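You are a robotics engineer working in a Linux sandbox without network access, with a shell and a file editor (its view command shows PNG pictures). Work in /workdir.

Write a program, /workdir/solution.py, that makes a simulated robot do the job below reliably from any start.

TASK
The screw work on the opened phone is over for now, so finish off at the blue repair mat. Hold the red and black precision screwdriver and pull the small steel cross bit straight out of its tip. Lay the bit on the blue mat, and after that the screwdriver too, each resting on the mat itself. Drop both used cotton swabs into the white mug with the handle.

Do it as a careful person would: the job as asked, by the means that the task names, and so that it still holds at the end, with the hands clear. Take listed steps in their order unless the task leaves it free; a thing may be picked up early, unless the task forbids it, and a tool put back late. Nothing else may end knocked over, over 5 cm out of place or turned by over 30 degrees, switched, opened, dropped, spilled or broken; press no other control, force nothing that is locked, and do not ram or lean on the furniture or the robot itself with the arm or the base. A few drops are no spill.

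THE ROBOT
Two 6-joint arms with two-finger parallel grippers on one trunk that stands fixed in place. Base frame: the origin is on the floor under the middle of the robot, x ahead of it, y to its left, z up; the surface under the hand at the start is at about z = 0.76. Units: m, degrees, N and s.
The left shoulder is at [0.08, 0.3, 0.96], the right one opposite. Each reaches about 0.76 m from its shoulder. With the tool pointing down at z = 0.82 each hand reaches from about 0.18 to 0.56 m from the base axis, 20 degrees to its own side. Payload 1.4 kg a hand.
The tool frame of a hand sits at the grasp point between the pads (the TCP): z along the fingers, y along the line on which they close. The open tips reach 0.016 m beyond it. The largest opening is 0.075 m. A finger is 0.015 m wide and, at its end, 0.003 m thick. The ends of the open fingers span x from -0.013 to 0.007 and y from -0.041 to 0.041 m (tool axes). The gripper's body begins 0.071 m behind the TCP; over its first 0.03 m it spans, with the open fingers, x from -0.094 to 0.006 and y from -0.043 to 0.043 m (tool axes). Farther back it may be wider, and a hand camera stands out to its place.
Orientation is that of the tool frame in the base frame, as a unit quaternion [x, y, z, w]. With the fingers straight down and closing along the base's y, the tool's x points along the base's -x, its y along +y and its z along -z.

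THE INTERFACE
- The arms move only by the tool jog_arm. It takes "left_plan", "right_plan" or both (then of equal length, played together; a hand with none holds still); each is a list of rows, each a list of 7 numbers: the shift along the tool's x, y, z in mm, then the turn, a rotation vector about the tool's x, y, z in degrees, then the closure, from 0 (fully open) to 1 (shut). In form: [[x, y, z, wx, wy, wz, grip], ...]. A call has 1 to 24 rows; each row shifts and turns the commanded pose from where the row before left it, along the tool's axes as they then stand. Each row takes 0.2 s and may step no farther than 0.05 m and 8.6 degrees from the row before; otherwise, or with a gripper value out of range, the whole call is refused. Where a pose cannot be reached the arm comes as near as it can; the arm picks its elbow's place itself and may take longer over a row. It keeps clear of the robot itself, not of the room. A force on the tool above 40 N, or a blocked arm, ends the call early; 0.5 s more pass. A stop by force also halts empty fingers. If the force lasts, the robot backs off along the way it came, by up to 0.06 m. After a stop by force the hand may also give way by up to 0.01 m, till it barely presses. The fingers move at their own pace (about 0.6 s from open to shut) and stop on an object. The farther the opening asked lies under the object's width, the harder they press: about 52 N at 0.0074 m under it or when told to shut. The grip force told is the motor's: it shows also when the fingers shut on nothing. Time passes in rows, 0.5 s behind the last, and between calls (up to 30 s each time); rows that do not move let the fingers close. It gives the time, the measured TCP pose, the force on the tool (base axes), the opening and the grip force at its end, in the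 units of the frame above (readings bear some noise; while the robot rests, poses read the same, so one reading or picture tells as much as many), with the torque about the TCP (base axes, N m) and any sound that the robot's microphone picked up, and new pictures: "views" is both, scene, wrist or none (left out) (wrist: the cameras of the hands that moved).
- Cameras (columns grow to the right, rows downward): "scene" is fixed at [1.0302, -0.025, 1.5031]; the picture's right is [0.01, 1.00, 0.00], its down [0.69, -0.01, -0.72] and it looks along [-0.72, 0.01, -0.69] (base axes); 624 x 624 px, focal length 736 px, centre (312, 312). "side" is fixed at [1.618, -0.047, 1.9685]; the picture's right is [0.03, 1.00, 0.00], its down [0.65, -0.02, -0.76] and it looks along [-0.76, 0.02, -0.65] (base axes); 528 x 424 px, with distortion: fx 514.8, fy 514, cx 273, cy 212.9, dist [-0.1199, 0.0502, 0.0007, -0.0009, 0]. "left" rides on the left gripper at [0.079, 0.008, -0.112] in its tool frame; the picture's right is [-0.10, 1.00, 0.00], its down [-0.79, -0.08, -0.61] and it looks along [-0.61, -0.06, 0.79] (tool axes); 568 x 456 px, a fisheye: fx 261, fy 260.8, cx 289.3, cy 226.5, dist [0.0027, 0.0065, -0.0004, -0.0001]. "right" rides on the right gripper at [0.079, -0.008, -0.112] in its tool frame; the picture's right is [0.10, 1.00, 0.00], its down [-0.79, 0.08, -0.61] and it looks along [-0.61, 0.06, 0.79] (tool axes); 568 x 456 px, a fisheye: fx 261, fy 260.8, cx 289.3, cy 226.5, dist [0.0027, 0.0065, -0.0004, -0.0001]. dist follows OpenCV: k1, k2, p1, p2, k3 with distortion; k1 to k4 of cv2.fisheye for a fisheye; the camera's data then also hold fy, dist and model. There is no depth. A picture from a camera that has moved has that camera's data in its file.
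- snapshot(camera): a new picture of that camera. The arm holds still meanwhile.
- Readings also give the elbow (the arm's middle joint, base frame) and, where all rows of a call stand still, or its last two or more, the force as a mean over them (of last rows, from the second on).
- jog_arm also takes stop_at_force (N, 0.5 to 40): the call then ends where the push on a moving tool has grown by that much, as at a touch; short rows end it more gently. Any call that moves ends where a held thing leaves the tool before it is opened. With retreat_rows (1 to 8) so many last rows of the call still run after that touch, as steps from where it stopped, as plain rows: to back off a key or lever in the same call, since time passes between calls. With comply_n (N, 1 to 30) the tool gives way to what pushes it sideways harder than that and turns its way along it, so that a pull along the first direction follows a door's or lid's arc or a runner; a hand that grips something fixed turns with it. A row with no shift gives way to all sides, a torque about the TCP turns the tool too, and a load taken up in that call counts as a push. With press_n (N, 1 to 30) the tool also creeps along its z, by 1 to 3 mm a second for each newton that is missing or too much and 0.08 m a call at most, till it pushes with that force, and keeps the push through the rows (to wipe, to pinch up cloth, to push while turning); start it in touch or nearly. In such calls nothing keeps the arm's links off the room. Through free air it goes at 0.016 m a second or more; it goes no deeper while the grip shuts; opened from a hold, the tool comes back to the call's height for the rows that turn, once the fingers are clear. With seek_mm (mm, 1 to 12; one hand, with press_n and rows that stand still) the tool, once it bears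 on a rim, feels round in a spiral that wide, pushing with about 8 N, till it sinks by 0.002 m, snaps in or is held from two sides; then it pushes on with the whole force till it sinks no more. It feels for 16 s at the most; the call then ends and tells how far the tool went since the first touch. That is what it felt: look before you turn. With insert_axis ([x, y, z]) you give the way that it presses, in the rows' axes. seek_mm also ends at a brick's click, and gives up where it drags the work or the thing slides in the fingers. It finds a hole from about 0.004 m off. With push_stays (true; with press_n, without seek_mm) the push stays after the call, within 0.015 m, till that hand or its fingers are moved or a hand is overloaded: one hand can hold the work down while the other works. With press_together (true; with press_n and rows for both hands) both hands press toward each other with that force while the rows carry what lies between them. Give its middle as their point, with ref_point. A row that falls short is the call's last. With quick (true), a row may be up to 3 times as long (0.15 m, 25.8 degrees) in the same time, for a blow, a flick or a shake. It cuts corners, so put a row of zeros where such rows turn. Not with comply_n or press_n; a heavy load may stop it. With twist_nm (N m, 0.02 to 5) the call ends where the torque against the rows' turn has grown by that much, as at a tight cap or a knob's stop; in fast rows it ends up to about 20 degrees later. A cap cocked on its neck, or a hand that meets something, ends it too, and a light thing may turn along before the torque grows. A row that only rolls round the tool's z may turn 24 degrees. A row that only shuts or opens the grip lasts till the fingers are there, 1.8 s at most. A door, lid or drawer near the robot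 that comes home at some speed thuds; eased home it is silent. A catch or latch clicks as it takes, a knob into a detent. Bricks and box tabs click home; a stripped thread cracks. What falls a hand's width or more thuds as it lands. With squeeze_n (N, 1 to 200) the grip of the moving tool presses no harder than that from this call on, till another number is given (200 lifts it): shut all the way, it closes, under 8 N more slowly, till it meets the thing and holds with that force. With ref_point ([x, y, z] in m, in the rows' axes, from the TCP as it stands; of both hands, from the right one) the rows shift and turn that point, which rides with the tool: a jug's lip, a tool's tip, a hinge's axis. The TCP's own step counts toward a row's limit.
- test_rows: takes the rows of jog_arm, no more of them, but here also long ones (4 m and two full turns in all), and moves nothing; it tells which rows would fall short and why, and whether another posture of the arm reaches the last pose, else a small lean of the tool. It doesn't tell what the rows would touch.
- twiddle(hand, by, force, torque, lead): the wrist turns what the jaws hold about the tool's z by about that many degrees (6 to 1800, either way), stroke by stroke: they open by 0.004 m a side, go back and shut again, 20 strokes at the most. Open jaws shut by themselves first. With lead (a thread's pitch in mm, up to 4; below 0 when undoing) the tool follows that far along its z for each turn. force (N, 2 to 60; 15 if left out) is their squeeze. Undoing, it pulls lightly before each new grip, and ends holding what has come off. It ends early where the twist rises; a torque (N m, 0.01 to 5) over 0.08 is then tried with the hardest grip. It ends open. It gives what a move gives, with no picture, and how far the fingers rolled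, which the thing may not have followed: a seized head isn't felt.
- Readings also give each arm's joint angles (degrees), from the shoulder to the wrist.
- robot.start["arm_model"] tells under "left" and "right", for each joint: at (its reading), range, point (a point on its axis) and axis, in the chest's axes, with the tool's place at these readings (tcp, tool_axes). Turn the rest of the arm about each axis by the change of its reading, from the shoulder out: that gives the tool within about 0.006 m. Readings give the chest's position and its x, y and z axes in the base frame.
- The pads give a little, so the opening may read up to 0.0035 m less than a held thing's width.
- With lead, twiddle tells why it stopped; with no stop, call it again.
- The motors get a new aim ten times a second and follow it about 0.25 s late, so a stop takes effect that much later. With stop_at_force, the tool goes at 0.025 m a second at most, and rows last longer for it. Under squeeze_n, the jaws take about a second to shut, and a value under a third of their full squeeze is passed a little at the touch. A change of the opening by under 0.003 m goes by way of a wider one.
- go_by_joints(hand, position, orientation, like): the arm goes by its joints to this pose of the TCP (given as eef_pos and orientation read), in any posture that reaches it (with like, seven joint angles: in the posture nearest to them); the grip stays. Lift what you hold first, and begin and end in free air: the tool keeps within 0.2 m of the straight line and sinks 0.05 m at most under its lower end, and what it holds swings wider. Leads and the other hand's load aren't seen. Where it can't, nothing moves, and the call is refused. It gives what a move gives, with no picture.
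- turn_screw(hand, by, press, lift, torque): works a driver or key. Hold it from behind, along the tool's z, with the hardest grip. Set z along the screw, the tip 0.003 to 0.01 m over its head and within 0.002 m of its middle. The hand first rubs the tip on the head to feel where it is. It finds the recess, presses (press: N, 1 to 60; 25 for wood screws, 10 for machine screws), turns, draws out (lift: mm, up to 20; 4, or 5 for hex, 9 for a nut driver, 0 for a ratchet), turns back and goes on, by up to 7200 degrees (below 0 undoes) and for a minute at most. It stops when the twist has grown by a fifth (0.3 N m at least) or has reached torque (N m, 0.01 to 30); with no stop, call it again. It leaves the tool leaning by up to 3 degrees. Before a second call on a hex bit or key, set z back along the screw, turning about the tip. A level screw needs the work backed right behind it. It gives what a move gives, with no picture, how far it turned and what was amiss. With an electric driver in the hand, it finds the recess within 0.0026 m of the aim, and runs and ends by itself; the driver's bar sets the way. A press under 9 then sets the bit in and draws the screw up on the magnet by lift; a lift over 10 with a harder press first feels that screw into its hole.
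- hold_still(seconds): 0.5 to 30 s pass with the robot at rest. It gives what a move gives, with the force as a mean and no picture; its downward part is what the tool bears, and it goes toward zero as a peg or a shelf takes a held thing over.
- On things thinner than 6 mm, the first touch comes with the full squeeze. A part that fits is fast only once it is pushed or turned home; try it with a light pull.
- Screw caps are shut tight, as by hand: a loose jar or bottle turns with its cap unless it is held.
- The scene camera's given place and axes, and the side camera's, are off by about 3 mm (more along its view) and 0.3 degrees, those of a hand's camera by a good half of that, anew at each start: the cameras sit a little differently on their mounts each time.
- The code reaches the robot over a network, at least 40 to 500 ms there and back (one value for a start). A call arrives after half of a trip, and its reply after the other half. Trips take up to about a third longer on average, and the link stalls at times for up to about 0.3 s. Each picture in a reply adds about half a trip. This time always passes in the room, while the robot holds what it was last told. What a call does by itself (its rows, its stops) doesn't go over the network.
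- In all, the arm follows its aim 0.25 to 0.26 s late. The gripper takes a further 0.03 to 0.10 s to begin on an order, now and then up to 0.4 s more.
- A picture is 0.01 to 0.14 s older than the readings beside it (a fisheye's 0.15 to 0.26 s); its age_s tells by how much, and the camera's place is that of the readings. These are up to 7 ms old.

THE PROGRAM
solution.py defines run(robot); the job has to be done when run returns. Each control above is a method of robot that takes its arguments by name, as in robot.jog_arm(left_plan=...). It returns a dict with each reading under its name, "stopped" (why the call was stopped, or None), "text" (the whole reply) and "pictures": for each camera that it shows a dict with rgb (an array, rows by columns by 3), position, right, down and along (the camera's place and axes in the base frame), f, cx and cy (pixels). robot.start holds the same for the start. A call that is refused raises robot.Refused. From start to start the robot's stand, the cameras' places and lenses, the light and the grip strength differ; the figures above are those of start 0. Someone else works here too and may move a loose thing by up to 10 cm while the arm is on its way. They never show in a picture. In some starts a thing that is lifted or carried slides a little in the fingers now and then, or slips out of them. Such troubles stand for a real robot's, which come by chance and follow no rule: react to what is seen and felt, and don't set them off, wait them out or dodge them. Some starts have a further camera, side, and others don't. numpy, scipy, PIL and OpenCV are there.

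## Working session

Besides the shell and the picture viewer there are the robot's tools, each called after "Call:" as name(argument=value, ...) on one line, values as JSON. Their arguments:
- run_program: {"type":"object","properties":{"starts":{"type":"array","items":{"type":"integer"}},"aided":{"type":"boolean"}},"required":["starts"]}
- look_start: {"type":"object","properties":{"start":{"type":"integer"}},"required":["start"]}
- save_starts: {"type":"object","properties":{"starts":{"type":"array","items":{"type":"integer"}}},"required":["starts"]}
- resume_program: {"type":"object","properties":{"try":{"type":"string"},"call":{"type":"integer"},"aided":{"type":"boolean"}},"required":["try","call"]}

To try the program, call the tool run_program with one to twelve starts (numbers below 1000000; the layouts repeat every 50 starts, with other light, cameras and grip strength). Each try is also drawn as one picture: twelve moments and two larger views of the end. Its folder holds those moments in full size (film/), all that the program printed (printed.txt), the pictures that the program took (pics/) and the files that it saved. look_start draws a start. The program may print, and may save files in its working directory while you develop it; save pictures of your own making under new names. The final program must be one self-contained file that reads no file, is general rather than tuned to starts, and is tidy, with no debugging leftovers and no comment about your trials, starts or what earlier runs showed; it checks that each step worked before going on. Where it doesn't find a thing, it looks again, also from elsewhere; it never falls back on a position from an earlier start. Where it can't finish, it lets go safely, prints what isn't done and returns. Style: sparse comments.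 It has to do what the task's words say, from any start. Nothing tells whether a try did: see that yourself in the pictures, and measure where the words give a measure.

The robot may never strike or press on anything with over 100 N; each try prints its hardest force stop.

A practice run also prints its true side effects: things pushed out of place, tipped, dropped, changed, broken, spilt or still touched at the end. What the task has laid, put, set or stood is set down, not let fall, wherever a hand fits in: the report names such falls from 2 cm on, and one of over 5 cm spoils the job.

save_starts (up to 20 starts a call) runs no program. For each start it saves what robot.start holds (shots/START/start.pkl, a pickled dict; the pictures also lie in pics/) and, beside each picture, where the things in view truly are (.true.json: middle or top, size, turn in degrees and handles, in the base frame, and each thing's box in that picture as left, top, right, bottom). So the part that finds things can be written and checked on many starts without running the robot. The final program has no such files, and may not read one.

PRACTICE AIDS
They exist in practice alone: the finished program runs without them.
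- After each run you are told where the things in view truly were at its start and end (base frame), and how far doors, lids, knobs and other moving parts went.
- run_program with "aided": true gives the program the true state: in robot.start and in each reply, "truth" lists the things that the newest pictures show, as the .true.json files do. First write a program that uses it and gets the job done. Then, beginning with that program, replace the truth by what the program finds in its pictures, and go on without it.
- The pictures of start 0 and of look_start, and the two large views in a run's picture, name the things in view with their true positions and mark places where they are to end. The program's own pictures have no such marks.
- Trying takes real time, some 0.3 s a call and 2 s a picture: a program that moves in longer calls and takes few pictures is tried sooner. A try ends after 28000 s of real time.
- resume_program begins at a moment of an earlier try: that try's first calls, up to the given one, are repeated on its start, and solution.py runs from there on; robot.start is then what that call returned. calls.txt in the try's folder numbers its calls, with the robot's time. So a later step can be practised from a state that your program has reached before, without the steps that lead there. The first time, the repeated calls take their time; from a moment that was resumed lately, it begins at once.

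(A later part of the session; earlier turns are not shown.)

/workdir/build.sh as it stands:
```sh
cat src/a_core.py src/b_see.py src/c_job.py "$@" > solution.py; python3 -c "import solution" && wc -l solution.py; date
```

Call:
run_program(starts=[414,2415,9416,31417,76418,140419,215420,388421,502422,650423,811424,940425])

```text
start 414: the program ran to its end; ended at 200 s after 132 calls; force stops 0; side effects: none; picture: runs/035_start414/film.png
truly, at the start (base frame, m): precision screwdriver middle [0.277, -0.166, 0.772], turned 10.0 degrees; silicone repair mat middle [0.418, 0.078, 0.763], turned -90.0 degrees; used cotton swab middle [0.459, 0.087, 0.765], turned -69.0 degrees; mug middle [0.658, 0.054, 0.808], turned -90.0 degrees; used cotton swab middle [0.42, 0.149, 0.765], turned 147.0 degrees; pry pick middle [0.36, 0.398, 0.855], turned -80.0 degrees; wrapper scrap middle [0.439, -0.35, 0.791], turned -131.0 degrees; cracker middle [0.421, -0.365, 0.789], turned -133.0 degrees; cracker middle [0.42, -0.362, 0.784], turned -129.0 degrees; foam pad case lid middle [0.378, 0.395, 0.851], turned to -0.0 degrees (shut 0.0, open 170.0); cracker middle [0.42, -0.36, 0.78], turned -131.0 degrees; cracker middle [0.419, -0.357, 0.775], turned -134.0 degrees; plastic spacer frame middle [0.395, 0.388, 0.857], turned -100.0 degrees; black foam pad middle [0.378, 0.395, 0.837], turned -109.0 degrees; foam pad case middle [0.378, 0.395, 0.84], turned -109.0 degrees; cracker middle [0.419, -0.355, 0.771], turned -131.0 degrees
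truly, at the end (base frame, m): precision screwdriver middle [0.398, -0.075, 0.771], turned 96.0 degrees; silicone repair mat middle [0.418, 0.078, 0.763], turned -90.0 degrees; mug middle [0.658, 0.054, 0.808], turned -90.0 degrees; used cotton swab middle [0.667, 0.067, 0.802], turned 153.0 degrees; pry pick middle [0.36, 0.398, 0.855], turned -80.0 degrees; foam pad case lid middle [0.378, 0.395, 0.851], turned to -0.0 degrees (shut 0.0, open 170.0); plastic spacer frame middle [0.395, 0.388, 0.857], turned -100.0 degrees; pry pick case lid middle [0.382, 0.411, 0.873], turned to -0.0 degrees (shut 0.0, open 170.0); pry pick case middle [0.382, 0.411, 0.862], turned -109.0 degrees; black foam pad middle [0.378, 0.395, 0.837], turned -109.0 degrees; foam pad case middle [0.378, 0.395, 0.84], turned -109.0 degrees; wrapper scrap middle [0.439, -0.35, 0.791], turned -131.0 degrees; cracker middle [0.421, -0.365, 0.789], turned -133.0 degrees; pry pick middle [0.365, 0.437, 0.855], turned 60.0 degrees; cracker middle [0.42, -0.362, 0.784], turned -129.0 degrees; cracker middle [0.42, -0.36, 0.78], turned -131.0 degrees
truly, parts that move: foam pad case lid turns from 0 (shut) to 170 (open) degrees: -0 at the start, -0 to -0 on the way, -0 at the end; pry pick case lid turns from 0 (shut) to 170 (open) degrees: -0 at the start, -0 to -0 on the way, -0 at the end; tweezer leaf turns from 3 (shut) to 0 (open) degrees: 3.2 at the start, 3.2 to 3.2 on the way, 3.2 at the end; screwdriver swivel cap turns from 0 (shut) to 360 (open) degrees: 0 at the start, -3.9 to 0 on the way, -1.2 at the end; battery plug turns from 0 (shut) to 80 (open) degrees: -0 at the start, -0 to -0 on the way, -0 at the end; new battery plug turns from 0 (shut) to 80 (open) degrees: 80 at the start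, 80 to 80 on the way, 80 at the end
The job is done.

start 2415: the program ran to its end; ended at 225 s after 133 calls; force stops 0; side effects: none; picture: runs/035_start2415/film.png
truly, at the start (base frame, m): precision screwdriver middle [0.277, -0.216, 0.772], turned 10.0 degrees; silicone repair mat middle [0.418, 0.028, 0.763], turned -90.0 degrees; used cotton swab middle [0.459, 0.037, 0.765], turned -69.0 degrees; mug middle [0.658, 0.004, 0.808], turned -90.0 degrees; used cotton swab middle [0.42, 0.099, 0.765], turned 147.0 degrees; pry pick middle [0.36, 0.348, 0.855], turned -80.0 degrees; foam pad case lid middle [0.378, 0.345, 0.851], turned to -0.0 degrees (shut 0.0, open 170.0); pry pick case lid middle [0.382, 0.361, 0.873], turned to -0.0 degrees (shut 0.0, open 170.0); black foam pad middle [0.378, 0.345, 0.837], turned -109.0 degrees; foam pad case middle [0.378, 0.345, 0.84], turned -109.0 degrees; plastic spacer frame middle [0.395, 0.338, 0.857], turned -100.0 degrees; pry pick case middle [0.382, 0.361, 0.862], turned -109.0 degrees; pry pick middle [0.365, 0.387, 0.855], turned 60.0 degrees; multimeter box lid middle [0.348, 0.389, 0.83], turned to -0.0 degrees (shut 0.0, open 150.0); black extension lead middle [0.451, -0.278, 0.765]; pry pick middle [0.412, 0.389, 0.855], turned -10.0 degrees
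truly, at the end (base frame, m): precision screwdriver middle [0.399, -0.124, 0.771], turned 96.0 degrees; silicone repair mat middle [0.418, 0.028, 0.763], turned -90.0 degrees; mug middle [0.658, 0.004, 0.808], turned -90.0 degrees; pry pick middle [0.36, 0.348, 0.855], turned -80.0 degrees; pry pick case lid middle [0.382, 0.361, 0.873], turned to -0.0 degrees (shut 0.0, open 170.0); foam pad case lid middle [0.378, 0.345, 0.851], turned to -0.0 degrees (shut 0.0, open 170.0); plastic spacer frame middle [0.395, 0.338, 0.857], turned -100.0 degrees; pry pick case middle [0.382, 0.361, 0.862], turned -109.0 degrees; black foam pad middle [0.378, 0.345, 0.837], turned -109.0 degrees; foam pad case middle [0.378, 0.345, 0.84], turned -109.0 degrees; pry pick middle [0.365, 0.387, 0.855], turned 60.0 degrees; multimeter box lid middle [0.348, 0.389, 0.83], turned to -0.0 degrees (shut 0.0, open 150.0); pry pick middle [0.412, 0.389, 0.855], turned -10.0 degrees; black extension lead middle [0.451, -0.278, 0.765]; wrapper scrap middle [0.439, -0.4, 0.791], turned -131.0 degrees; cracker middle [0.421, -0.415, 0.789], turned -133.0 degrees
truly, parts that move: foam pad case lid turns from 0 (shut) to 170 (open) degrees: -0 at the start, -0 to -0 on the way, -0 at the end; pry pick case lid turns from 0 (shut) to 170 (open) degrees: -0 at the start, -0 to -0 on the way, -0 at the end; multimeter box lid turns from 0 (shut) to 150 (open) degrees: -0 at the start, -0 to -0 on the way, -0 at the end; tweezer leaf turns from 3 (shut) to 0 (open) degrees: 3.2 at the start, 3.2 to 3.2 on the way, 3.2 at the end; screwdriver swivel cap turns from 0 (shut) to 360 (open) degrees: 0 at the start, -2.2 to 0.1 on the way, 0.1 at the end; battery plug turns from 0 (shut) to 80 (open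) degrees: -0 at the start, -0 to -0 on the way, -0 at the end; new battery plug turns from 0 (shut) to 80 (open) degrees: 80 at the start, 80 to 80 on the way, 80 at the end
The job is done.

start 9416: the program ran to its end; ended at 206 s after 130 calls; force stops 0; side effects: none; picture: runs/035_start9416/film.png
truly, at the start (base frame, m): precision screwdriver middle [0.327, -0.166, 0.772], turned 10.0 degrees; silicone repair mat middle [0.468, 0.078, 0.763], turned -90.0 degrees; used cotton swab middle [0.509, 0.087, 0.765], turned -69.0 degrees; mug middle [0.708, 0.054, 0.808], turned -90.0 degrees; used cotton swab middle [0.47, 0.149, 0.765], turned 147.0 degrees; pry pick middle [0.41, 0.398, 0.855], turned -80.0 degrees; plastic spacer frame middle [0.445, 0.388, 0.857], turned -100.0 degrees; foam pad case lid middle [0.428, 0.395, 0.851], turned to -0.0 degrees (shut 0.0, open 170.0); black foam pad middle [0.428, 0.395, 0.837], turned -109.0 degrees; foam pad case middle [0.428, 0.395, 0.84], turned -109.0 degrees; pry pick case lid middle [0.432, 0.411, 0.873], turned to -0.0 degrees (shut 0.0, open 170.0); pry pick case middle [0.432, 0.411, 0.862], turned -109.0 degrees; thin black cable middle [0.373, -0.25, 0.763]; cracker middle [0.471, -0.365, 0.789], turned -133.0 degrees; cracker middle [0.47, -0.362, 0.784], turned -129.0 degrees; pry pick middle [0.415, 0.437, 0.855], turned 60.0 degrees
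truly, at the end (base frame, m): precision screwdriver middle [0.448, -0.075, 0.771], turned 95.0 degrees; silicone repair mat middle [0.468, 0.078, 0.763], turned -90.0 degrees; mug middle [0.708, 0.054, 0.808], turned -90.0 degrees; used cotton swab middle [0.714, 0.066, 0.8], turned 156.0 degrees; plastic spacer frame middle [0.445, 0.388, 0.857], turned -100.0 degrees; pry pick middle [0.41, 0.398, 0.855], turned -80.0 degrees; foam pad case lid middle [0.428, 0.395, 0.851], turned to -0.0 degrees (shut 0.0, open 170.0); pry pick case lid middle [0.432, 0.411, 0.873], turned to -0.0 degrees (shut 0.0, open 170.0); pry pick case middle [0.432, 0.411, 0.862], turned -109.0 degrees; black foam pad middle [0.428, 0.395, 0.837], turned -109.0 degrees; foam pad case middle [0.428, 0.395, 0.84], turned -109.0 degrees; pry pick middle [0.415, 0.437, 0.855], turned 60.0 degrees; pry pick middle [0.462, 0.439, 0.855], turned -10.0 degrees; cracker middle [0.471, -0.365, 0.789], turned -133.0 degrees; wrapper scrap middle [0.489, -0.35, 0.791], turned -131.0 degrees; cracker middle [0.47, -0.362, 0.784], turned -129.0 degrees
truly, parts that move: foam pad case lid turns from 0 (shut) to 170 (open) degrees: -0 at the start, -0 to -0 on the way, -0 at the end; pry pick case lid turns from 0 (shut) to 170 (open) degrees: -0 at the start, -0 to -0 on the way, -0 at the end; tweezer leaf turns from 3 (shut) to 0 (open) degrees: 3.2 at the start, 3.2 to 3.2 on the way, 3.2 at the end; screwdriver swivel cap turns from 0 (shut) to 360 (open) degrees: 0 at the start, -1.5 to 0 on the way, -0.8 at the end; battery plug turns from 0 (shut) to 80 (open) degrees: -0 at the start, -0 to -0 on the way, -0 at the end; new battery plug turns from 0 (shut) to 80 (open) degrees: 80 at the start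, 80 to 80 on the way, 80 at the end
The job is done.

start 31417: the program ran to its end; ended at 252 s after 134 calls; force stops 0; side effects: none; picture: runs/035_start31417/film.png
truly, at the start (base frame, m): precision screwdriver middle [0.227, -0.216, 0.772], turned 10.0 degrees; silicone repair mat middle [0.368, 0.028, 0.763], turned -90.0 degrees; used cotton swab middle [0.409, 0.037, 0.765], turned -69.0 degrees; mug middle [0.608, 0.004, 0.808], turned -90.0 degrees; used cotton swab middle [0.37, 0.099, 0.765], turned 147.0 degrees; plastic spacer frame middle [0.345, 0.338, 0.857], turned -100.0 degrees; foam pad case lid middle [0.328, 0.345, 0.851], turned to -0.0 degrees (shut 0.0, open 170.0); pry pick case lid middle [0.332, 0.361, 0.873], turned to -0.0 degrees (shut 0.0, open 170.0); pry pick case middle [0.332, 0.361, 0.862], turned -109.0 degrees; solder paste box middle [0.437, 0.351, 0.815], turned -81.0 degrees; black foam pad middle [0.328, 0.345, 0.837], turned -109.0 degrees; pry pick middle [0.362, 0.389, 0.855], turned -10.0 degrees; foam pad case middle [0.328, 0.345, 0.84], turned -109.0 degrees; pry pick middle [0.31, 0.348, 0.855], turned -80.0 degrees; pry pick middle [0.315, 0.387, 0.855], turned 60.0 degrees; black extension lead middle [0.401, -0.278, 0.765]
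truly, at the end (base frame, m): precision screwdriver middle [0.346, -0.125, 0.771], turned 95.0 degrees; silicone repair mat middle [0.368, 0.028, 0.763], turned -90.0 degrees; used cotton swab middle [0.618, 0.011, 0.8], turned -30.0 degrees; mug middle [0.608, 0.004, 0.808], turned -90.0 degrees; used cotton swab middle [0.607, 0.02, 0.788], turned 163.0 degrees; plastic spacer frame middle [0.345, 0.338, 0.857], turned -100.0 degrees; pry pick case lid middle [0.332, 0.361, 0.873], turned to -0.0 degrees (shut 0.0, open 170.0); pry pick case middle [0.332, 0.361, 0.862], turned -109.0 degrees; foam pad case lid middle [0.328, 0.345, 0.851], turned to -0.0 degrees (shut 0.0, open 170.0); pry pick middle [0.362, 0.389, 0.855], turned -10.0 degrees; pry pick middle [0.31, 0.348, 0.855], turned -80.0 degrees; black foam pad middle [0.328, 0.345, 0.837], turned -109.0 degrees; foam pad case middle [0.328, 0.345, 0.84], turned -109.0 degrees; pry pick middle [0.315, 0.387, 0.855], turned 60.0 degrees; solder paste box middle [0.437, 0.351, 0.815], turned -81.0 degrees; multimeter box lid middle [0.298, 0.389, 0.83], turned to -0.0 degrees (shut 0.0, open 150.0)
truly, parts that move: foam pad case lid turns from 0 (shut) to 170 (open) degrees: -0 at the start, -0 to -0 on the way, -0 at the end; pry pick case lid turns from 0 (shut) to 170 (open) degrees: -0 at the start, -0 to -0 on the way, -0 at the end; multimeter box lid turns from 0 (shut) to 150 (open) degrees: -0 at the start, -0 to -0 on the way, -0 at the end; tweezer leaf turns from 3 (shut) to 0 (open) degrees: 3.2 at the start, 3.2 to 3.2 on the way, 3.2 at the end; screwdriver swivel cap turns from 0 (shut) to 360 (open) degrees: 0 at the start, -1.1 to 0.1 on the way, -0.6 at the end; battery plug turns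 from 0 (shut) to 80 (open) degrees: -0 at the start, -0 to -0 on the way, -0 at the end; new battery plug turns from 0 (shut) to 80 (open) degrees: 80 at the start, 80 to 80 on the way, 80 at the end
The job is done.

start 76418: the program ran to its end; ended at 214 s after 130 calls; force stops 0; side effects: none; picture: runs/035_start76418/film.png
truly, at the start (base frame, m): precision screwdriver middle [0.227, -0.166, 0.772], turned 10.0 degrees; silicone repair mat middle [0.368, 0.078, 0.763], turned -90.0 degrees; used cotton swab middle [0.409, 0.087, 0.765], turned -69.0 degrees; mug middle [0.608, 0.054, 0.808], turned -90.0 degrees; used cotton swab middle [0.37, 0.149, 0.765], turned 147.0 degrees; plastic spacer frame middle [0.345, 0.388, 0.857], turned -100.0 degrees; wrapper scrap middle [0.389, -0.35, 0.791], turned -131.0 degrees; cracker middle [0.371, -0.365, 0.789], turned -133.0 degrees; cracker middle [0.37, -0.362, 0.784], turned -129.0 degrees; foam pad case lid middle [0.328, 0.395, 0.851], turned to -0.0 degrees (shut 0.0, open 170.0); cracker middle [0.37, -0.36, 0.78], turned -131.0 degrees; scouring pad middle [0.449, 0.295, 0.77]; cracker middle [0.369, -0.357, 0.775], turned -134.0 degrees; black foam pad middle [0.328, 0.395, 0.837], turned -109.0 degrees; foam pad case middle [0.328, 0.395, 0.84], turned -109.0 degrees; cracker middle [0.369, -0.355, 0.771], turned -131.0 degrees
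truly, at the end (base frame, m): precision screwdriver middle [0.341, -0.079, 0.771], turned 91.0 degrees; silicone repair mat middle [0.368, 0.078, 0.763], turned -90.0 degrees; used cotton swab middle [0.616, 0.061, 0.799], turned -29.0 degrees; mug middle [0.608, 0.054, 0.808], turned -90.0 degrees; plastic spacer frame middle [0.345, 0.388, 0.857], turned -100.0 degrees; pry pick case lid middle [0.332, 0.411, 0.873], turned to -0.0 degrees (shut 0.0, open 170.0); foam pad case lid middle [0.328, 0.395, 0.851], turned to -0.0 degrees (shut 0.0, open 170.0); pry pick case middle [0.332, 0.411, 0.862], turned -109.0 degrees; solder paste box middle [0.437, 0.401, 0.815], turned -81.0 degrees; wrapper scrap middle [0.389, -0.35, 0.791], turned -131.0 degrees; black foam pad middle [0.328, 0.395, 0.837], turned -109.0 degrees; foam pad case middle [0.328, 0.395, 0.84], turned -109.0 degrees; pry pick middle [0.31, 0.398, 0.855], turned -80.0 degrees; pry pick middle [0.362, 0.439, 0.855], turned -10.0 degrees; cracker middle [0.371, -0.365, 0.789], turned -133.0 degrees; scouring pad middle [0.449, 0.294, 0.77]
truly, parts that move: foam pad case lid turns from 0 (shut) to 170 (open) degrees: -0 at the start, -0 to -0 on the way, -0 at the end; pry pick case lid turns from 0 (shut) to 170 (open) degrees: -0 at the start, -0 to -0 on the way, -0 at the end; tweezer leaf turns from 3 (shut) to 0 (open) degrees: 3.2 at the start, 3.2 to 3.2 on the way, 3.2 at the end; screwdriver swivel cap turns from 0 (shut) to 360 (open) degrees: 0 at the start, -2 to 0 on the way, -0 at the end; battery plug turns from 0 (shut) to 80 (open) degrees: -0 at the start, -0 to -0 on the way, -0 at the end; new battery plug turns from 0 (shut) to 80 (open) degrees: 80 at the start, 80 to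 80 on the way, 80 at the end
The job is done.

start 140419: the program ran to its end; ended at 202 s after 133 calls; force stops 0; side effects: none; picture: runs/035_start140419/film.png
truly, at the start (base frame, m): precision screwdriver middle [0.277, -0.166, 0.772], turned 10.0 degrees; silicone repair mat middle [0.418, 0.078, 0.763], turned -90.0 degrees; used cotton swab middle [0.459, 0.087, 0.765], turned -69.0 degrees; mug middle [0.658, 0.054, 0.808], turned -90.0 degrees; used cotton swab middle [0.42, 0.149, 0.765], turned 147.0 degrees; plastic spacer frame middle [0.395, 0.388, 0.857], turned -100.0 degrees; foam pad case lid middle [0.378, 0.395, 0.851], turned to -0.0 degrees (shut 0.0, open 170.0); pry pick middle [0.36, 0.398, 0.855], turned -80.0 degrees; black foam pad middle [0.378, 0.395, 0.837], turned -109.0 degrees; foam pad case middle [0.378, 0.395, 0.84], turned -109.0 degrees; pry pick case lid middle [0.382, 0.411, 0.873], turned to -0.0 degrees (shut 0.0, open 170.0); wrapper scrap middle [0.439, -0.35, 0.791], turned -131.0 degrees; cracker middle [0.421, -0.365, 0.789], turned -133.0 degrees; pry pick case middle [0.382, 0.411, 0.862], turned -109.0 degrees; cracker middle [0.42, -0.362, 0.784], turned -129.0 degrees; cracker middle [0.42, -0.36, 0.78], turned -131.0 degrees
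truly, at the end (base frame, m): precision screwdriver middle [0.394, -0.076, 0.771], turned 89.0 degrees; silicone repair mat middle [0.418, 0.078, 0.763], turned -90.0 degrees; used cotton swab middle [0.664, 0.063, 0.797], turned -28.0 degrees; mug middle [0.658, 0.054, 0.808], turned -90.0 degrees; used cotton swab middle [0.657, 0.069, 0.788], turned 160.0 degrees; plastic spacer frame middle [0.395, 0.388, 0.857], turned -100.0 degrees; pry pick case lid middle [0.382, 0.411, 0.873], turned to -0.0 degrees (shut 0.0, open 170.0); foam pad case lid middle [0.378, 0.395, 0.851], turned to -0.0 degrees (shut 0.0, open 170.0); pry pick middle [0.36, 0.398, 0.855], turned -80.0 degrees; pry pick case middle [0.382, 0.411, 0.862], turned -109.0 degrees; black foam pad middle [0.378, 0.395, 0.837], turned -109.0 degrees; foam pad case middle [0.378, 0.395, 0.84], turned -109.0 degrees; wrapper scrap middle [0.439, -0.35, 0.791], turned -131.0 degrees; pry pick middle [0.365, 0.437, 0.855], turned 60.0 degrees; pry pick middle [0.412, 0.439, 0.855], turned -10.0 degrees; cracker middle [0.421, -0.365, 0.789], turned -133.0 degrees
truly, parts that move: foam pad case lid turns from 0 (shut) to 170 (open) degrees: -0 at the start, -0 to -0 on the way, -0 at the end; pry pick case lid turns from 0 (shut) to 170 (open) degrees: -0 at the start, -0 to -0 on the way, -0 at the end; tweezer leaf turns from 3 (shut) to 0 (open) degrees: 3.2 at the start, 3.2 to 3.2 on the way, 3.2 at the end; screwdriver swivel cap turns from 0 (shut) to 360 (open) degrees: 0 at the start, -1.2 to 0 on the way, -0.8 at the end; battery plug turns from 0 (shut) to 80 (open) degrees: -0 at the start, -0 to -0 on the way, -0 at the end; new battery plug turns from 0 (shut) to 80 (open) degrees: 80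 at the start, 80 to 80 on the way, 80 at the end
The job is done.

start 215420: the program ran to its end; ended at 203 s after 130 calls; force stops 0; side effects: none; picture: runs/035_start215420/film.png
truly, at the start (base frame, m): precision screwdriver middle [0.277, -0.216, 0.772], turned 10.0 degrees; silicone repair mat middle [0.418, 0.028, 0.763], turned -90.0 degrees; used cotton swab middle [0.459, 0.037, 0.765], turned -69.0 degrees; mug middle [0.658, 0.004, 0.808], turned -90.0 degrees; used cotton swab middle [0.42, 0.099, 0.765], turned 147.0 degrees; plastic spacer frame middle [0.395, 0.338, 0.857], turned -100.0 degrees; foam pad case lid middle [0.378, 0.345, 0.851], turned to -0.0 degrees (shut 0.0, open 170.0); pry pick case lid middle [0.382, 0.361, 0.873], turned to -0.0 degrees (shut 0.0, open 170.0); pry pick case middle [0.382, 0.361, 0.862], turned -109.0 degrees; pry pick middle [0.36, 0.348, 0.855], turned -80.0 degrees; black foam pad middle [0.378, 0.345, 0.837], turned -109.0 degrees; foam pad case middle [0.378, 0.345, 0.84], turned -109.0 degrees; pry pick middle [0.412, 0.389, 0.855], turned -10.0 degrees; pry pick middle [0.365, 0.387, 0.855], turned 60.0 degrees; multimeter box lid middle [0.348, 0.389, 0.83], turned to -0.0 degrees (shut 0.0, open 150.0); black extension lead middle [0.451, -0.278, 0.765]
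truly, at the end (base frame, m): precision screwdriver middle [0.388, -0.131, 0.771], turned 88.0 degrees; silicone repair mat middle [0.418, 0.028, 0.763], turned -90.0 degrees; mug middle [0.658, 0.004, 0.808], turned -90.0 degrees; used cotton swab middle [0.668, 0.011, 0.811], turned 150.0 degrees; pry pick case lid middle [0.382, 0.361, 0.873], turned to -0.0 degrees (shut 0.0, open 170.0); plastic spacer frame middle [0.395, 0.338, 0.857], turned -100.0 degrees; foam pad case lid middle [0.378, 0.345, 0.851], turned to -0.0 degrees (shut 0.0, open 170.0); pry pick case middle [0.382, 0.361, 0.862], turned -109.0 degrees; pry pick middle [0.36, 0.348, 0.855], turned -80.0 degrees; black foam pad middle [0.378, 0.345, 0.837], turned -109.0 degrees; pry pick middle [0.412, 0.389, 0.855], turned -10.0 degrees; foam pad case middle [0.378, 0.345, 0.84], turned -109.0 degrees; pry pick middle [0.365, 0.387, 0.855], turned 60.0 degrees; multimeter box lid middle [0.348, 0.389, 0.83], turned to -0.0 degrees (shut 0.0, open 150.0); solder paste box middle [0.487, 0.351, 0.815], turned -81.0 degrees; black extension lead middle [0.451, -0.278, 0.765]
truly, parts that move: foam pad case lid turns from 0 (shut) to 170 (open) degrees: -0 at the start, -0 to -0 on the way, -0 at the end; pry pick case lid turns from 0 (shut) to 170 (open) degrees: -0 at the start, -0 to -0 on the way, -0 at the end; multimeter box lid turns from 0 (shut) to 150 (open) degrees: -0 at the start, -0 to -0 on the way, -0 at the end; tweezer leaf turns from 3 (shut) to 0 (open) degrees: 3.2 at the start, 3.2 to 3.2 on the way, 3.2 at the end; screwdriver swivel cap turns from 0 (shut) to 360 (open) degrees: 0 at the start, -0.1 to 0 on the way, -0.1 at the end; battery plug turns from 0 (shut) to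 80 (open) degrees: -0 at the start, -0 to -0 on the way, -0 at the end; new battery plug turns from 0 (shut) to 80 (open) degrees: 80 at the start, 80 to 80 on the way, 80 at the end
The job is done.

start 388421: the program ran to its end; ended at 199 s after 119 calls; force stops 0; side effects: none; picture: runs/035_start388421/film.png
truly, at the start (base frame, m): precision screwdriver middle [0.327, -0.166, 0.772], turned 10.0 degrees; silicone repair mat middle [0.468, 0.078, 0.763], turned -90.0 degrees; used cotton swab middle [0.509, 0.087, 0.765], turned -69.0 degrees; mug middle [0.708, 0.054, 0.808], turned -90.0 degrees; used cotton swab middle [0.47, 0.149, 0.765], turned 147.0 degrees; pry pick middle [0.41, 0.398, 0.855], turned -80.0 degrees; plastic spacer frame middle [0.445, 0.388, 0.857], turned -100.0 degrees; foam pad case lid middle [0.428, 0.395, 0.851], turned to -0.0 degrees (shut 0.0, open 170.0); black foam pad middle [0.428, 0.395, 0.837], turned -109.0 degrees; foam pad case middle [0.428, 0.395, 0.84], turned -109.0 degrees; pry pick case lid middle [0.432, 0.411, 0.873], turned to -0.0 degrees (shut 0.0, open 170.0); pry pick case middle [0.432, 0.411, 0.862], turned -109.0 degrees; thin black cable middle [0.373, -0.25, 0.763]; cracker middle [0.471, -0.365, 0.789], turned -133.0 degrees; cracker middle [0.47, -0.362, 0.784], turned -129.0 degrees; plate middle [0.447, -0.368, 0.774], turned -90.0 degrees
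truly, at the end (base frame, m): precision screwdriver middle [0.393, -0.106, 0.774], turned 74.0 degrees; silicone repair mat middle [0.468, 0.078, 0.763], turned -90.0 degrees; used cotton swab middle [0.717, 0.062, 0.799], turned -25.0 degrees; mug middle [0.708, 0.054, 0.808], turned -90.0 degrees; used cotton swab middle [0.708, 0.071, 0.788], turned 172.0 degrees; plastic spacer frame middle [0.445, 0.388, 0.857], turned -100.0 degrees; pry pick middle [0.41, 0.398, 0.855], turned -80.0 degrees; pry pick case lid middle [0.432, 0.411, 0.873], turned to -0.0 degrees (shut 0.0, open 170.0); foam pad case lid middle [0.428, 0.395, 0.851], turned to -0.0 degrees (shut 0.0, open 170.0); pry pick case middle [0.432, 0.411, 0.862], turned -109.0 degrees; black foam pad middle [0.428, 0.395, 0.837], turned -109.0 degrees; foam pad case middle [0.428, 0.395, 0.84], turned -109.0 degrees; pry pick middle [0.415, 0.437, 0.855], turned 60.0 degrees; pry pick middle [0.462, 0.439, 0.855], turned -10.0 degrees; multimeter box lid middle [0.398, 0.439, 0.83], turned to -0.0 degrees (shut 0.0, open 150.0); cracker middle [0.471, -0.365, 0.789], turned -133.0 degrees
truly, parts that move: foam pad case lid turns from 0 (shut) to 170 (open) degrees: -0 at the start, -0 to -0 on the way, -0 at the end; pry pick case lid turns from 0 (shut) to 170 (open) degrees: -0 at the start, -0 to -0 on the way, -0 at the end; multimeter box lid turns from 0 (shut) to 150 (open) degrees: -0 at the start, -0 to -0 on the way, -0 at the end; tweezer leaf turns from 3 (shut) to 0 (open) degrees: 3.2 at the start, 3.2 to 3.2 on the way, 3.2 at the end; screwdriver swivel cap turns from 0 (shut) to 360 (open) degrees: 0 at the start, 0 to 4.5 on the way, 0.8 at the end; battery plug turns from 0 (shut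) to 80 (open) degrees: -0 at the start, -0 to -0 on the way, -0 at the end; new battery plug turns from 0 (shut) to 80 (open) degrees: 80 at the start, 80 to 80 on the way, 80 at the end
pull_bit: there is no free place where both hands can meet
pull_bit: there is no free place where both hands can meet
pull_bit: there is no free place where both hands can meet
pull_bit: there is no free place where both hands can meet
pull_bit: there is no free place where both hands can meet
pull_bit: there is no free place where both hands can meet
pull_bit: there is no free place where both hands can meet
pull_bit: there is no free place where both hands can meet
Not done: pull the bit, lay the bit

start 502422: the program ran to its end; ended at 221 s after 132 calls; force stops 0; side effects: none; picture: runs/035_start502422/film.png
truly, at the start (base frame, m): precision screwdriver middle [0.227, -0.216, 0.772], turned 10.0 degrees; silicone repair mat middle [0.368, 0.028, 0.763], turned -90.0 degrees; used cotton swab middle [0.409, 0.037, 0.765], turned -69.0 degrees; mug middle [0.608, 0.004, 0.808], turned -90.0 degrees; used cotton swab middle [0.37, 0.099, 0.765], turned 147.0 degrees; plastic spacer frame middle [0.345, 0.338, 0.857], turned -100.0 degrees; foam pad case lid middle [0.328, 0.345, 0.851], turned to -0.0 degrees (shut 0.0, open 170.0); pry pick case lid middle [0.332, 0.361, 0.873], turned to -0.0 degrees (shut 0.0, open 170.0); pry pick case middle [0.332, 0.361, 0.862], turned -109.0 degrees; solder paste box middle [0.437, 0.351, 0.815], turned -81.0 degrees; black foam pad middle [0.328, 0.345, 0.837], turned -109.0 degrees; foam pad case middle [0.328, 0.345, 0.84], turned -109.0 degrees; pry pick middle [0.362, 0.389, 0.855], turned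 -10.0 degrees; pry pick middle [0.31, 0.348, 0.855], turned -80.0 degrees; pry pick middle [0.315, 0.387, 0.855], turned 60.0 degrees; black extension lead middle [0.401, -0.278, 0.765]
truly, at the end (base frame, m): precision screwdriver middle [0.346, -0.126, 0.771], turned 86.0 degrees; silicone repair mat middle [0.368, 0.028, 0.763], turned -90.0 degrees; mug middle [0.608, 0.004, 0.808], turned -90.0 degrees; plastic spacer frame middle [0.345, 0.338, 0.857], turned -100.0 degrees; pry pick case lid middle [0.332, 0.361, 0.873], turned to -0.0 degrees (shut 0.0, open 170.0); foam pad case lid middle [0.328, 0.345, 0.851], turned to -0.0 degrees (shut 0.0, open 170.0); pry pick case middle [0.332, 0.361, 0.862], turned -109.0 degrees; pry pick middle [0.31, 0.348, 0.855], turned -80.0 degrees; black foam pad middle [0.328, 0.345, 0.837], turned -109.0 degrees; foam pad case middle [0.328, 0.345, 0.84], turned -109.0 degrees; solder paste box middle [0.437, 0.351, 0.815], turned -81.0 degrees; pry pick middle [0.315, 0.387, 0.855], turned 60.0 degrees; multimeter box lid middle [0.298, 0.389, 0.83], turned to -0.0 degrees (shut 0.0, open 150.0); tool case lid middle [0.455, 0.39, 0.801], turned to -0.0 degrees (shut 0.0, open 110.0); black extension lead middle [0.401, -0.278, 0.765]; wrapper scrap middle [0.389, -0.4, 0.791], turned -131.0 degrees
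truly, parts that move: foam pad case lid turns from 0 (shut) to 170 (open) degrees: -0 at the start, -0 to -0 on the way, -0 at the end; pry pick case lid turns from 0 (shut) to 170 (open) degrees: -0 at the start, -0 to -0 on the way, -0 at the end; tool case lid turns from 0 (shut) to 110 (open) degrees: -0 at the start, -0 to -0 on the way, -0 at the end; tweezer leaf turns from 3 (shut) to 0 (open) degrees: 3.2 at the start, 3.2 to 3.2 on the way, 3.2 at the end; screwdriver swivel cap turns from 0 (shut) to 360 (open) degrees: 0 at the start, -4.1 to 0 on the way, -1 at the end; battery plug turns from 0 (shut) to 80 (open) degrees: -0 at the start, -0 to -0 on the way, -0 at the end; new battery plug turns from 0 (shut) to 80 (open) degrees: 80 at the start, 80 to 80 on the way, 80 at the end; multimeter box lid turns from 0 (shut) to 150 (open) degrees: -0 at the start, -0 to -0 on the way, -0 at the end
The job is done.

start 650423: the program ran to its end; ended at 252 s after 131 calls; force stops 0; side effects: none; picture: runs/035_start650423/film.png
truly, at the start (base frame, m): precision screwdriver middle [0.227, -0.166, 0.772], turned 10.0 degrees; silicone repair mat middle [0.368, 0.078, 0.763], turned -90.0 degrees; used cotton swab middle [0.409, 0.087, 0.765], turned -69.0 degrees; mug middle [0.608, 0.054, 0.808], turned -90.0 degrees; used cotton swab middle [0.37, 0.149, 0.765], turned 147.0 degrees; plastic spacer frame middle [0.345, 0.388, 0.857], turned -100.0 degrees; wrapper scrap middle [0.389, -0.35, 0.791], turned -131.0 degrees; cracker middle [0.371, -0.365, 0.789], turned -133.0 degrees; cracker middle [0.37, -0.362, 0.784], turned -129.0 degrees; foam pad case lid middle [0.328, 0.395, 0.851], turned to -0.0 degrees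 (shut 0.0, open 170.0); cracker middle [0.37, -0.36, 0.78], turned -131.0 degrees; cracker middle [0.369, -0.357, 0.775], turned -134.0 degrees; black foam pad middle [0.328, 0.395, 0.837], turned -109.0 degrees; foam pad case middle [0.328, 0.395, 0.84], turned -109.0 degrees; pry pick case lid middle [0.332, 0.411, 0.873], turned to -0.0 degrees (shut 0.0, open 170.0); scouring pad middle [0.449, 0.295, 0.77]
truly, at the end (base frame, m): precision screwdriver middle [0.347, -0.069, 0.771], turned 102.0 degrees; silicone repair mat middle [0.368, 0.078, 0.763], turned -90.0 degrees; mug middle [0.608, 0.054, 0.808], turned -90.0 degrees; used cotton swab middle [0.616, 0.066, 0.801], turned 155.0 degrees; plastic spacer frame middle [0.345, 0.388, 0.857], turned -100.0 degrees; pry pick case lid middle [0.332, 0.411, 0.873], turned to -0.0 degrees (shut 0.0, open 170.0); foam pad case lid middle [0.328, 0.395, 0.851], turned to -0.0 degrees (shut 0.0, open 170.0); pry pick case middle [0.332, 0.411, 0.862], turned -109.0 degrees; black foam pad middle [0.328, 0.395, 0.837], turned -109.0 degrees; pry pick middle [0.31, 0.398, 0.855], turned -80.0 degrees; foam pad case middle [0.328, 0.395, 0.84], turned -109.0 degrees; pry pick middle [0.362, 0.439, 0.855], turned -10.0 degrees; wrapper scrap middle [0.389, -0.35, 0.791], turned -131.0 degrees; solder paste box middle [0.437, 0.401, 0.815], turned -81.0 degrees; pry pick middle [0.315, 0.437, 0.855], turned 60.0 degrees; cracker middle [0.371, -0.365, 0.789], turned -133.0 degrees
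truly, parts that move: foam pad case lid turns from 0 (shut) to 170 (open) degrees: -0 at the start, -0 to -0 on the way, -0 at the end; pry pick case lid turns from 0 (shut) to 170 (open) degrees: -0 at the start, -0 to -0 on the way, -0 at the end; tweezer leaf turns from 3 (shut) to 0 (open) degrees: 3.2 at the start, 3.2 to 3.2 on the way, 3.2 at the end; screwdriver swivel cap turns from 0 (shut) to 360 (open) degrees: 0 at the start, -3.1 to 0.4 on the way, 0.4 at the end; battery plug turns from 0 (shut) to 80 (open) degrees: -0 at the start, -0 to -0 on the way, -0 at the end; new battery plug turns from 0 (shut) to 80 (open) degrees: 80 at the start, 80 to 80 on the way, 80 at the end
The job is done.

start 811424: the program ran to its end; ended at 229 s after 152 calls; force stops 0; side effects: none; picture: runs/035_start811424/film.png
truly, at the start (base frame, m): precision screwdriver middle [0.277, -0.166, 0.772], turned 10.0 degrees; silicone repair mat middle [0.418, 0.078, 0.763], turned -90.0 degrees; used cotton swab middle [0.459, 0.087, 0.765], turned -69.0 degrees; mug middle [0.658, 0.054, 0.808], turned -90.0 degrees; used cotton swab middle [0.42, 0.149, 0.765], turned 147.0 degrees; pry pick middle [0.36, 0.398, 0.855], turned -80.0 degrees; wrapper scrap middle [0.439, -0.35, 0.791], turned -131.0 degrees; cracker middle [0.421, -0.365, 0.789], turned -133.0 degrees; cracker middle [0.42, -0.362, 0.784], turned -129.0 degrees; cracker middle [0.42, -0.36, 0.78], turned -131.0 degrees; foam pad case lid middle [0.378, 0.395, 0.851], turned to -0.0 degrees (shut 0.0, open 170.0); cracker middle [0.419, -0.357, 0.775], turned -134.0 degrees; cracker middle [0.419, -0.355, 0.771], turned -131.0 degrees; plastic spacer frame middle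 [0.395, 0.388, 0.857], turned -100.0 degrees; black foam pad middle [0.378, 0.395, 0.837], turned -109.0 degrees; foam pad case middle [0.378, 0.395, 0.84], turned -109.0 degrees
truly, at the end (base frame, m): precision screwdriver middle [0.392, -0.075, 0.771], turned 90.0 degrees; silicone repair mat middle [0.418, 0.078, 0.763], turned -90.0 degrees; used cotton swab middle [0.668, 0.064, 0.799], turned -25.0 degrees; mug middle [0.658, 0.054, 0.808], turned -90.0 degrees; used cotton swab middle [0.659, 0.066, 0.799], turned 161.0 degrees; pry pick middle [0.36, 0.398, 0.855], turned -80.0 degrees; foam pad case lid middle [0.378, 0.395, 0.851], turned to -0.0 degrees (shut 0.0, open 170.0); plastic spacer frame middle [0.395, 0.388, 0.857], turned -100.0 degrees; pry pick case lid middle [0.382, 0.411, 0.873], turned to -0.0 degrees (shut 0.0, open 170.0); pry pick case middle [0.382, 0.411, 0.862], turned -109.0 degrees; black foam pad middle [0.378, 0.395, 0.837], turned -109.0 degrees; foam pad case middle [0.378, 0.395, 0.84], turned -109.0 degrees; wrapper scrap middle [0.439, -0.35, 0.791], turned -131.0 degrees; pry pick middle [0.365, 0.437, 0.855], turned 60.0 degrees; cracker middle [0.421, -0.365, 0.789], turned -133.0 degrees; cracker middle [0.42, -0.362, 0.784], turned -129.0 degrees
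truly, parts that move: foam pad case lid turns from 0 (shut) to 170 (open) degrees: -0 at the start, -0 to -0 on the way, -0 at the end; pry pick case lid turns from 0 (shut) to 170 (open) degrees: -0 at the start, -0 to -0 on the way, -0 at the end; tweezer leaf turns from 3 (shut) to 0 (open) degrees: 3.2 at the start, 3.2 to 3.2 on the way, 3.2 at the end; screwdriver swivel cap turns from 0 (shut) to 360 (open) degrees: 0 at the start, -1.2 to 0 on the way, -0.6 at the end; battery plug turns from 0 (shut) to 80 (open) degrees: -0 at the start, -0 to -0 on the way, -0 at the end; new battery plug turns from 0 (shut) to 80 (open) degrees: 80 at the start, 80 to 80 on the way, 80 at the end
pull_bit: the fingers missed the bit
The job is done.

start 940425: the program ran to its end; ended at 209 s after 131 calls; force stops 0; side effects: none; picture: runs/035_start940425/film.png
truly, at the start (base frame, m): precision screwdriver middle [0.327, -0.166, 0.772], turned 10.0 degrees; silicone repair mat middle [0.468, 0.078, 0.763], turned -90.0 degrees; used cotton swab middle [0.509, 0.087, 0.765], turned -69.0 degrees; mug middle [0.708, 0.054, 0.808], turned -90.0 degrees; used cotton swab middle [0.47, 0.149, 0.765], turned 147.0 degrees; pry pick middle [0.41, 0.398, 0.855], turned -80.0 degrees; plastic spacer frame middle [0.445, 0.388, 0.857], turned -100.0 degrees; foam pad case lid middle [0.428, 0.395, 0.851], turned to -0.0 degrees (shut 0.0, open 170.0); black foam pad middle [0.428, 0.395, 0.837], turned -109.0 degrees; foam pad case middle [0.428, 0.395, 0.84], turned -109.0 degrees; pry pick case lid middle [0.432, 0.411, 0.873], turned to -0.0 degrees (shut 0.0, open 170.0); pry pick case middle [0.432, 0.411, 0.862], turned -109.0 degrees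; cracker middle [0.471, -0.365, 0.789], turned -133.0 degrees; thin black cable middle [0.373, -0.25, 0.763]; cracker middle [0.47, -0.362, 0.784], turned -129.0 degrees; pry pick middle [0.415, 0.437, 0.855], turned 60.0 degrees
truly, at the end (base frame, m): precision screwdriver middle [0.448, -0.081, 0.771], turned 88.0 degrees; silicone repair mat middle [0.468, 0.078, 0.763], turned -90.0 degrees; mug middle [0.708, 0.054, 0.808], turned -90.0 degrees; plastic spacer frame middle [0.445, 0.388, 0.857], turned -100.0 degrees; pry pick middle [0.41, 0.398, 0.855], turned -80.0 degrees; pry pick case lid middle [0.432, 0.411, 0.873], turned to -0.0 degrees (shut 0.0, open 170.0); foam pad case lid middle [0.428, 0.395, 0.851], turned to -0.0 degrees (shut 0.0, open 170.0); pry pick case middle [0.432, 0.411, 0.862], turned -109.0 degrees; black foam pad middle [0.428, 0.395, 0.837], turned -109.0 degrees; foam pad case middle [0.428, 0.395, 0.84], turned -109.0 degrees; pry pick middle [0.415, 0.437, 0.855], turned 60.0 degrees; pry pick middle [0.462, 0.439, 0.855], turned -10.0 degrees; multimeter box lid middle [0.398, 0.439, 0.83], turned to -0.0 degrees (shut 0.0, open 150.0); cracker middle [0.471, -0.365, 0.789], turned -133.0 degrees; wrapper scrap middle [0.489, -0.35, 0.791], turned -131.0 degrees; cracker middle [0.47, -0.362, 0.784], turned -129.0 degrees
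truly, parts that move: foam pad case lid turns from 0 (shut) to 170 (open) degrees: -0 at the start, -0 to -0 on the way, -0 at the end; pry pick case lid turns from 0 (shut) to 170 (open) degrees: -0 at the start, -0 to -0 on the way, -0 at the end; multimeter box lid turns from 0 (shut) to 150 (open) degrees: -0 at the start, -0 to -0 on the way, -0 at the end; tweezer leaf turns from 3 (shut) to 0 (open) degrees: 3.2 at the start, 3.2 to 3.2 on the way, 3.2 at the end; screwdriver swivel cap turns from 0 (shut) to 360 (open) degrees: 0 at the start, -4.1 to 0 on the way, -0.1 at the end; battery plug turns from 0 (shut) to 80 (open) degrees: -0 at the start, -0 to -0 on the way, -0 at the end; new battery plug turns from 0 (shut) to 80 (open) degrees: 80 at the start, 80 to 80 on the way, 80 at the end
The job is done.
```

```bash
cd /workdir && cp solution.py tmp/clean_035.py && sh build.sh dev/logwrap.py; cat replay.py
```

```text
1551 solution.py
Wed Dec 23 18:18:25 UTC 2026
import sys;sys.path[:0]=['.']
from show import load
import numpy as np, types
np.set_printoptions(precision=1,suppress=True,linewidth=200)
def module(src='src'):
    S=types.ModuleType('S');sys.modules['S']=S
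    exec(''.join(open(f'{src}/{f}').read() for f in('a_core.py','b_see.py','c_job.py')),vars(S));return S
class End(BaseException):pass
class Fake:
    class Refused(Exception):pass
    def __init__(s,run,stop):
        s.log,_=load(run);s.start=s.log[0][2];s.i=0;s.stop=stop
    def __getattr__(s,n):
        def f(**k):
            s.i+=1
            if s.i>s.stop: s.last=(n,k);raise End
            assert s.log[s.i][0]==n,(s.i,n)
            return s.log[s.i][2]
        return f
def upto(S,run,stop):
    r=Fake(run,stop);J=[]
    old=S.Job.__init__
    def init(s,*a): old(s,*a);J.append(s)
    S.Job.__init__=init
    try:S.run(r)
    except End:pass
    S.Job.__init__=old
    return J[0],r
```

Call:
run_program(starts=[388421,811424])

```text
start 388421: the program ran to its end; ended at 197 s after 119 calls; force stops 0; side effects: none; picture: runs/036_start388421/film.png
truly, at the start (base frame, m): precision screwdriver middle [0.327, -0.166, 0.772], turned 10.0 degrees; silicone repair mat middle [0.468, 0.078, 0.763], turned -90.0 degrees; used cotton swab middle [0.509, 0.087, 0.765], turned -69.0 degrees; mug middle [0.708, 0.054, 0.808], turned -90.0 degrees; used cotton swab middle [0.47, 0.149, 0.765], turned 147.0 degrees; pry pick middle [0.41, 0.398, 0.855], turned -80.0 degrees; plastic spacer frame middle [0.445, 0.388, 0.857], turned -100.0 degrees; foam pad case lid middle [0.428, 0.395, 0.851], turned to -0.0 degrees (shut 0.0, open 170.0); black foam pad middle [0.428, 0.395, 0.837], turned -109.0 degrees; foam pad case middle [0.428, 0.395, 0.84], turned -109.0 degrees; pry pick case lid middle [0.432, 0.411, 0.873], turned to -0.0 degrees (shut 0.0, open 170.0); pry pick case middle [0.432, 0.411, 0.862], turned -109.0 degrees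; thin black cable middle [0.373, -0.25, 0.763]; cracker middle [0.471, -0.365, 0.789], turned -133.0 degrees; cracker middle [0.47, -0.362, 0.784], turned -129.0 degrees; plate middle [0.447, -0.368, 0.774], turned -90.0 degrees
truly, at the end (base frame, m): precision screwdriver middle [0.395, -0.106, 0.774], turned 74.0 degrees; silicone repair mat middle [0.468, 0.078, 0.763], turned -90.0 degrees; used cotton swab middle [0.716, 0.062, 0.798], turned -24.0 degrees; mug middle [0.708, 0.054, 0.808], turned -90.0 degrees; used cotton swab middle [0.717, 0.067, 0.799], turned 158.0 degrees; plastic spacer frame middle [0.445, 0.388, 0.857], turned -100.0 degrees; pry pick middle [0.41, 0.398, 0.855], turned -80.0 degrees; pry pick case lid middle [0.432, 0.411, 0.873], turned to -0.0 degrees (shut 0.0, open 170.0); foam pad case lid middle [0.428, 0.395, 0.851], turned to -0.0 degrees (shut 0.0, open 170.0); pry pick case middle [0.432, 0.411, 0.862], turned -109.0 degrees; black foam pad middle [0.428, 0.395, 0.837], turned -109.0 degrees; foam pad case middle [0.428, 0.395, 0.84], turned -109.0 degrees; pry pick middle [0.415, 0.437, 0.855], turned 60.0 degrees; pry pick middle [0.462, 0.439, 0.855], turned -10.0 degrees; multimeter box lid middle [0.398, 0.439, 0.83], turned to -0.0 degrees (shut 0.0, open 150.0); cracker middle [0.471, -0.365, 0.789], turned -133.0 degrees
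truly, parts that move: foam pad case lid turns from 0 (shut) to 170 (open) degrees: -0 at the start, -0 to -0 on the way, -0 at the end; pry pick case lid turns from 0 (shut) to 170 (open) degrees: -0 at the start, -0 to -0 on the way, -0 at the end; multimeter box lid turns from 0 (shut) to 150 (open) degrees: -0 at the start, -0 to -0 on the way, -0 at the end; tweezer leaf turns from 3 (shut) to 0 (open) degrees: 3.2 at the start, 3.2 to 3.2 on the way, 3.2 at the end; screwdriver swivel cap turns from 0 (shut) to 360 (open) degrees: 0 at the start, -3.8 to 0.9 on the way, 0.9 at the end; battery plug turns from 0 (shut) to 80 (open) degrees: -0 at the start, -0 to -0 on the way, -0 at the end; new battery plug turns from 0 (shut) to 80 (open) degrees: 80 at the start, 80 to 80 on the way, 80 at the end
pull_bit: there is no free place where both hands can meet
pull_bit: there is no free place where both hands can meet
pull_bit: there is no free place where both hands can meet
pull_bit: there is no free place where both hands can meet
pull_bit: there is no free place where both hands can meet
pull_bit: there is no free place where both hands can meet
pull_bit: there is no free place where both hands can meet
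pull_bit: there is no free place where both hands can meet
Not done: pull the bit, lay the bit

start 811424: the program ran to its end; ended at 270 s after 185 calls; force stops 0; side effects: none; picture: runs/036_start811424/film.png
truly, at the start (base frame, m): precision screwdriver middle [0.277, -0.166, 0.772], turned 10.0 degrees; silicone repair mat middle [0.418, 0.078, 0.763], turned -90.0 degrees; used cotton swab middle [0.459, 0.087, 0.765], turned -69.0 degrees; mug middle [0.658, 0.054, 0.808], turned -90.0 degrees; used cotton swab middle [0.42, 0.149, 0.765], turned 147.0 degrees; pry pick middle [0.36, 0.398, 0.855], turned -80.0 degrees; wrapper scrap middle [0.439, -0.35, 0.791], turned -131.0 degrees; cracker middle [0.421, -0.365, 0.789], turned -133.0 degrees; cracker middle [0.42, -0.362, 0.784], turned -129.0 degrees; cracker middle [0.42, -0.36, 0.78], turned -131.0 degrees; foam pad case lid middle [0.378, 0.395, 0.851], turned to -0.0 degrees (shut 0.0, open 170.0); cracker middle [0.419, -0.357, 0.775], turned -134.0 degrees; cracker middle [0.419, -0.355, 0.771], turned -131.0 degrees; plastic spacer frame middle [0.395, 0.388, 0.857], turned -100.0 degrees; black foam pad middle [0.378, 0.395, 0.837], turned -109.0 degrees; foam pad case middle [0.378, 0.395, 0.84], turned -109.0 degrees
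truly, at the end (base frame, m): precision screwdriver middle [0.39, -0.076, 0.771], turned 89.0 degrees; silicone repair mat middle [0.418, 0.078, 0.763], turned -90.0 degrees; used cotton swab middle [0.665, 0.063, 0.798], turned -24.0 degrees; mug middle [0.658, 0.054, 0.808], turned -90.0 degrees; pry pick middle [0.36, 0.398, 0.855], turned -80.0 degrees; foam pad case lid middle [0.378, 0.395, 0.851], turned to -0.0 degrees (shut 0.0, open 170.0); plastic spacer frame middle [0.395, 0.388, 0.857], turned -100.0 degrees; pry pick case lid middle [0.382, 0.411, 0.873], turned to -0.0 degrees (shut 0.0, open 170.0); pry pick case middle [0.382, 0.411, 0.862], turned -109.0 degrees; black foam pad middle [0.378, 0.395, 0.837], turned -109.0 degrees; foam pad case middle [0.378, 0.395, 0.84], turned -109.0 degrees; wrapper scrap middle [0.439, -0.35, 0.791], turned -131.0 degrees; pry pick middle [0.365, 0.437, 0.855], turned 60.0 degrees; cracker middle [0.421, -0.365, 0.789], turned -133.0 degrees; cracker middle [0.42, -0.362, 0.784], turned -129.0 degrees; cracker middle [0.42, -0.36, 0.78], turned -131.0 degrees
truly, parts that move: foam pad case lid turns from 0 (shut) to 170 (open) degrees: -0 at the start, -0 to -0 on the way, -0 at the end; pry pick case lid turns from 0 (shut) to 170 (open) degrees: -0 at the start, -0 to -0 on the way, -0 at the end; tweezer leaf turns from 3 (shut) to 0 (open) degrees: 3.2 at the start, 3.2 to 3.2 on the way, 3.2 at the end; screwdriver swivel cap turns from 0 (shut) to 360 (open) degrees: 0 at the start, -0.3 to 1.4 on the way, 1.4 at the end; battery plug turns from 0 (shut) to 80 (open) degrees: -0 at the start, -0 to -0 on the way, -0 at the end; new battery plug turns from 0 (shut) to 80 (open) degrees: 80 at the start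, 80 to 80 on the way, 80 at the end
pull_bit: the fingers missed the bit
pull_bit: the fingers missed the bit
The job is done.
```

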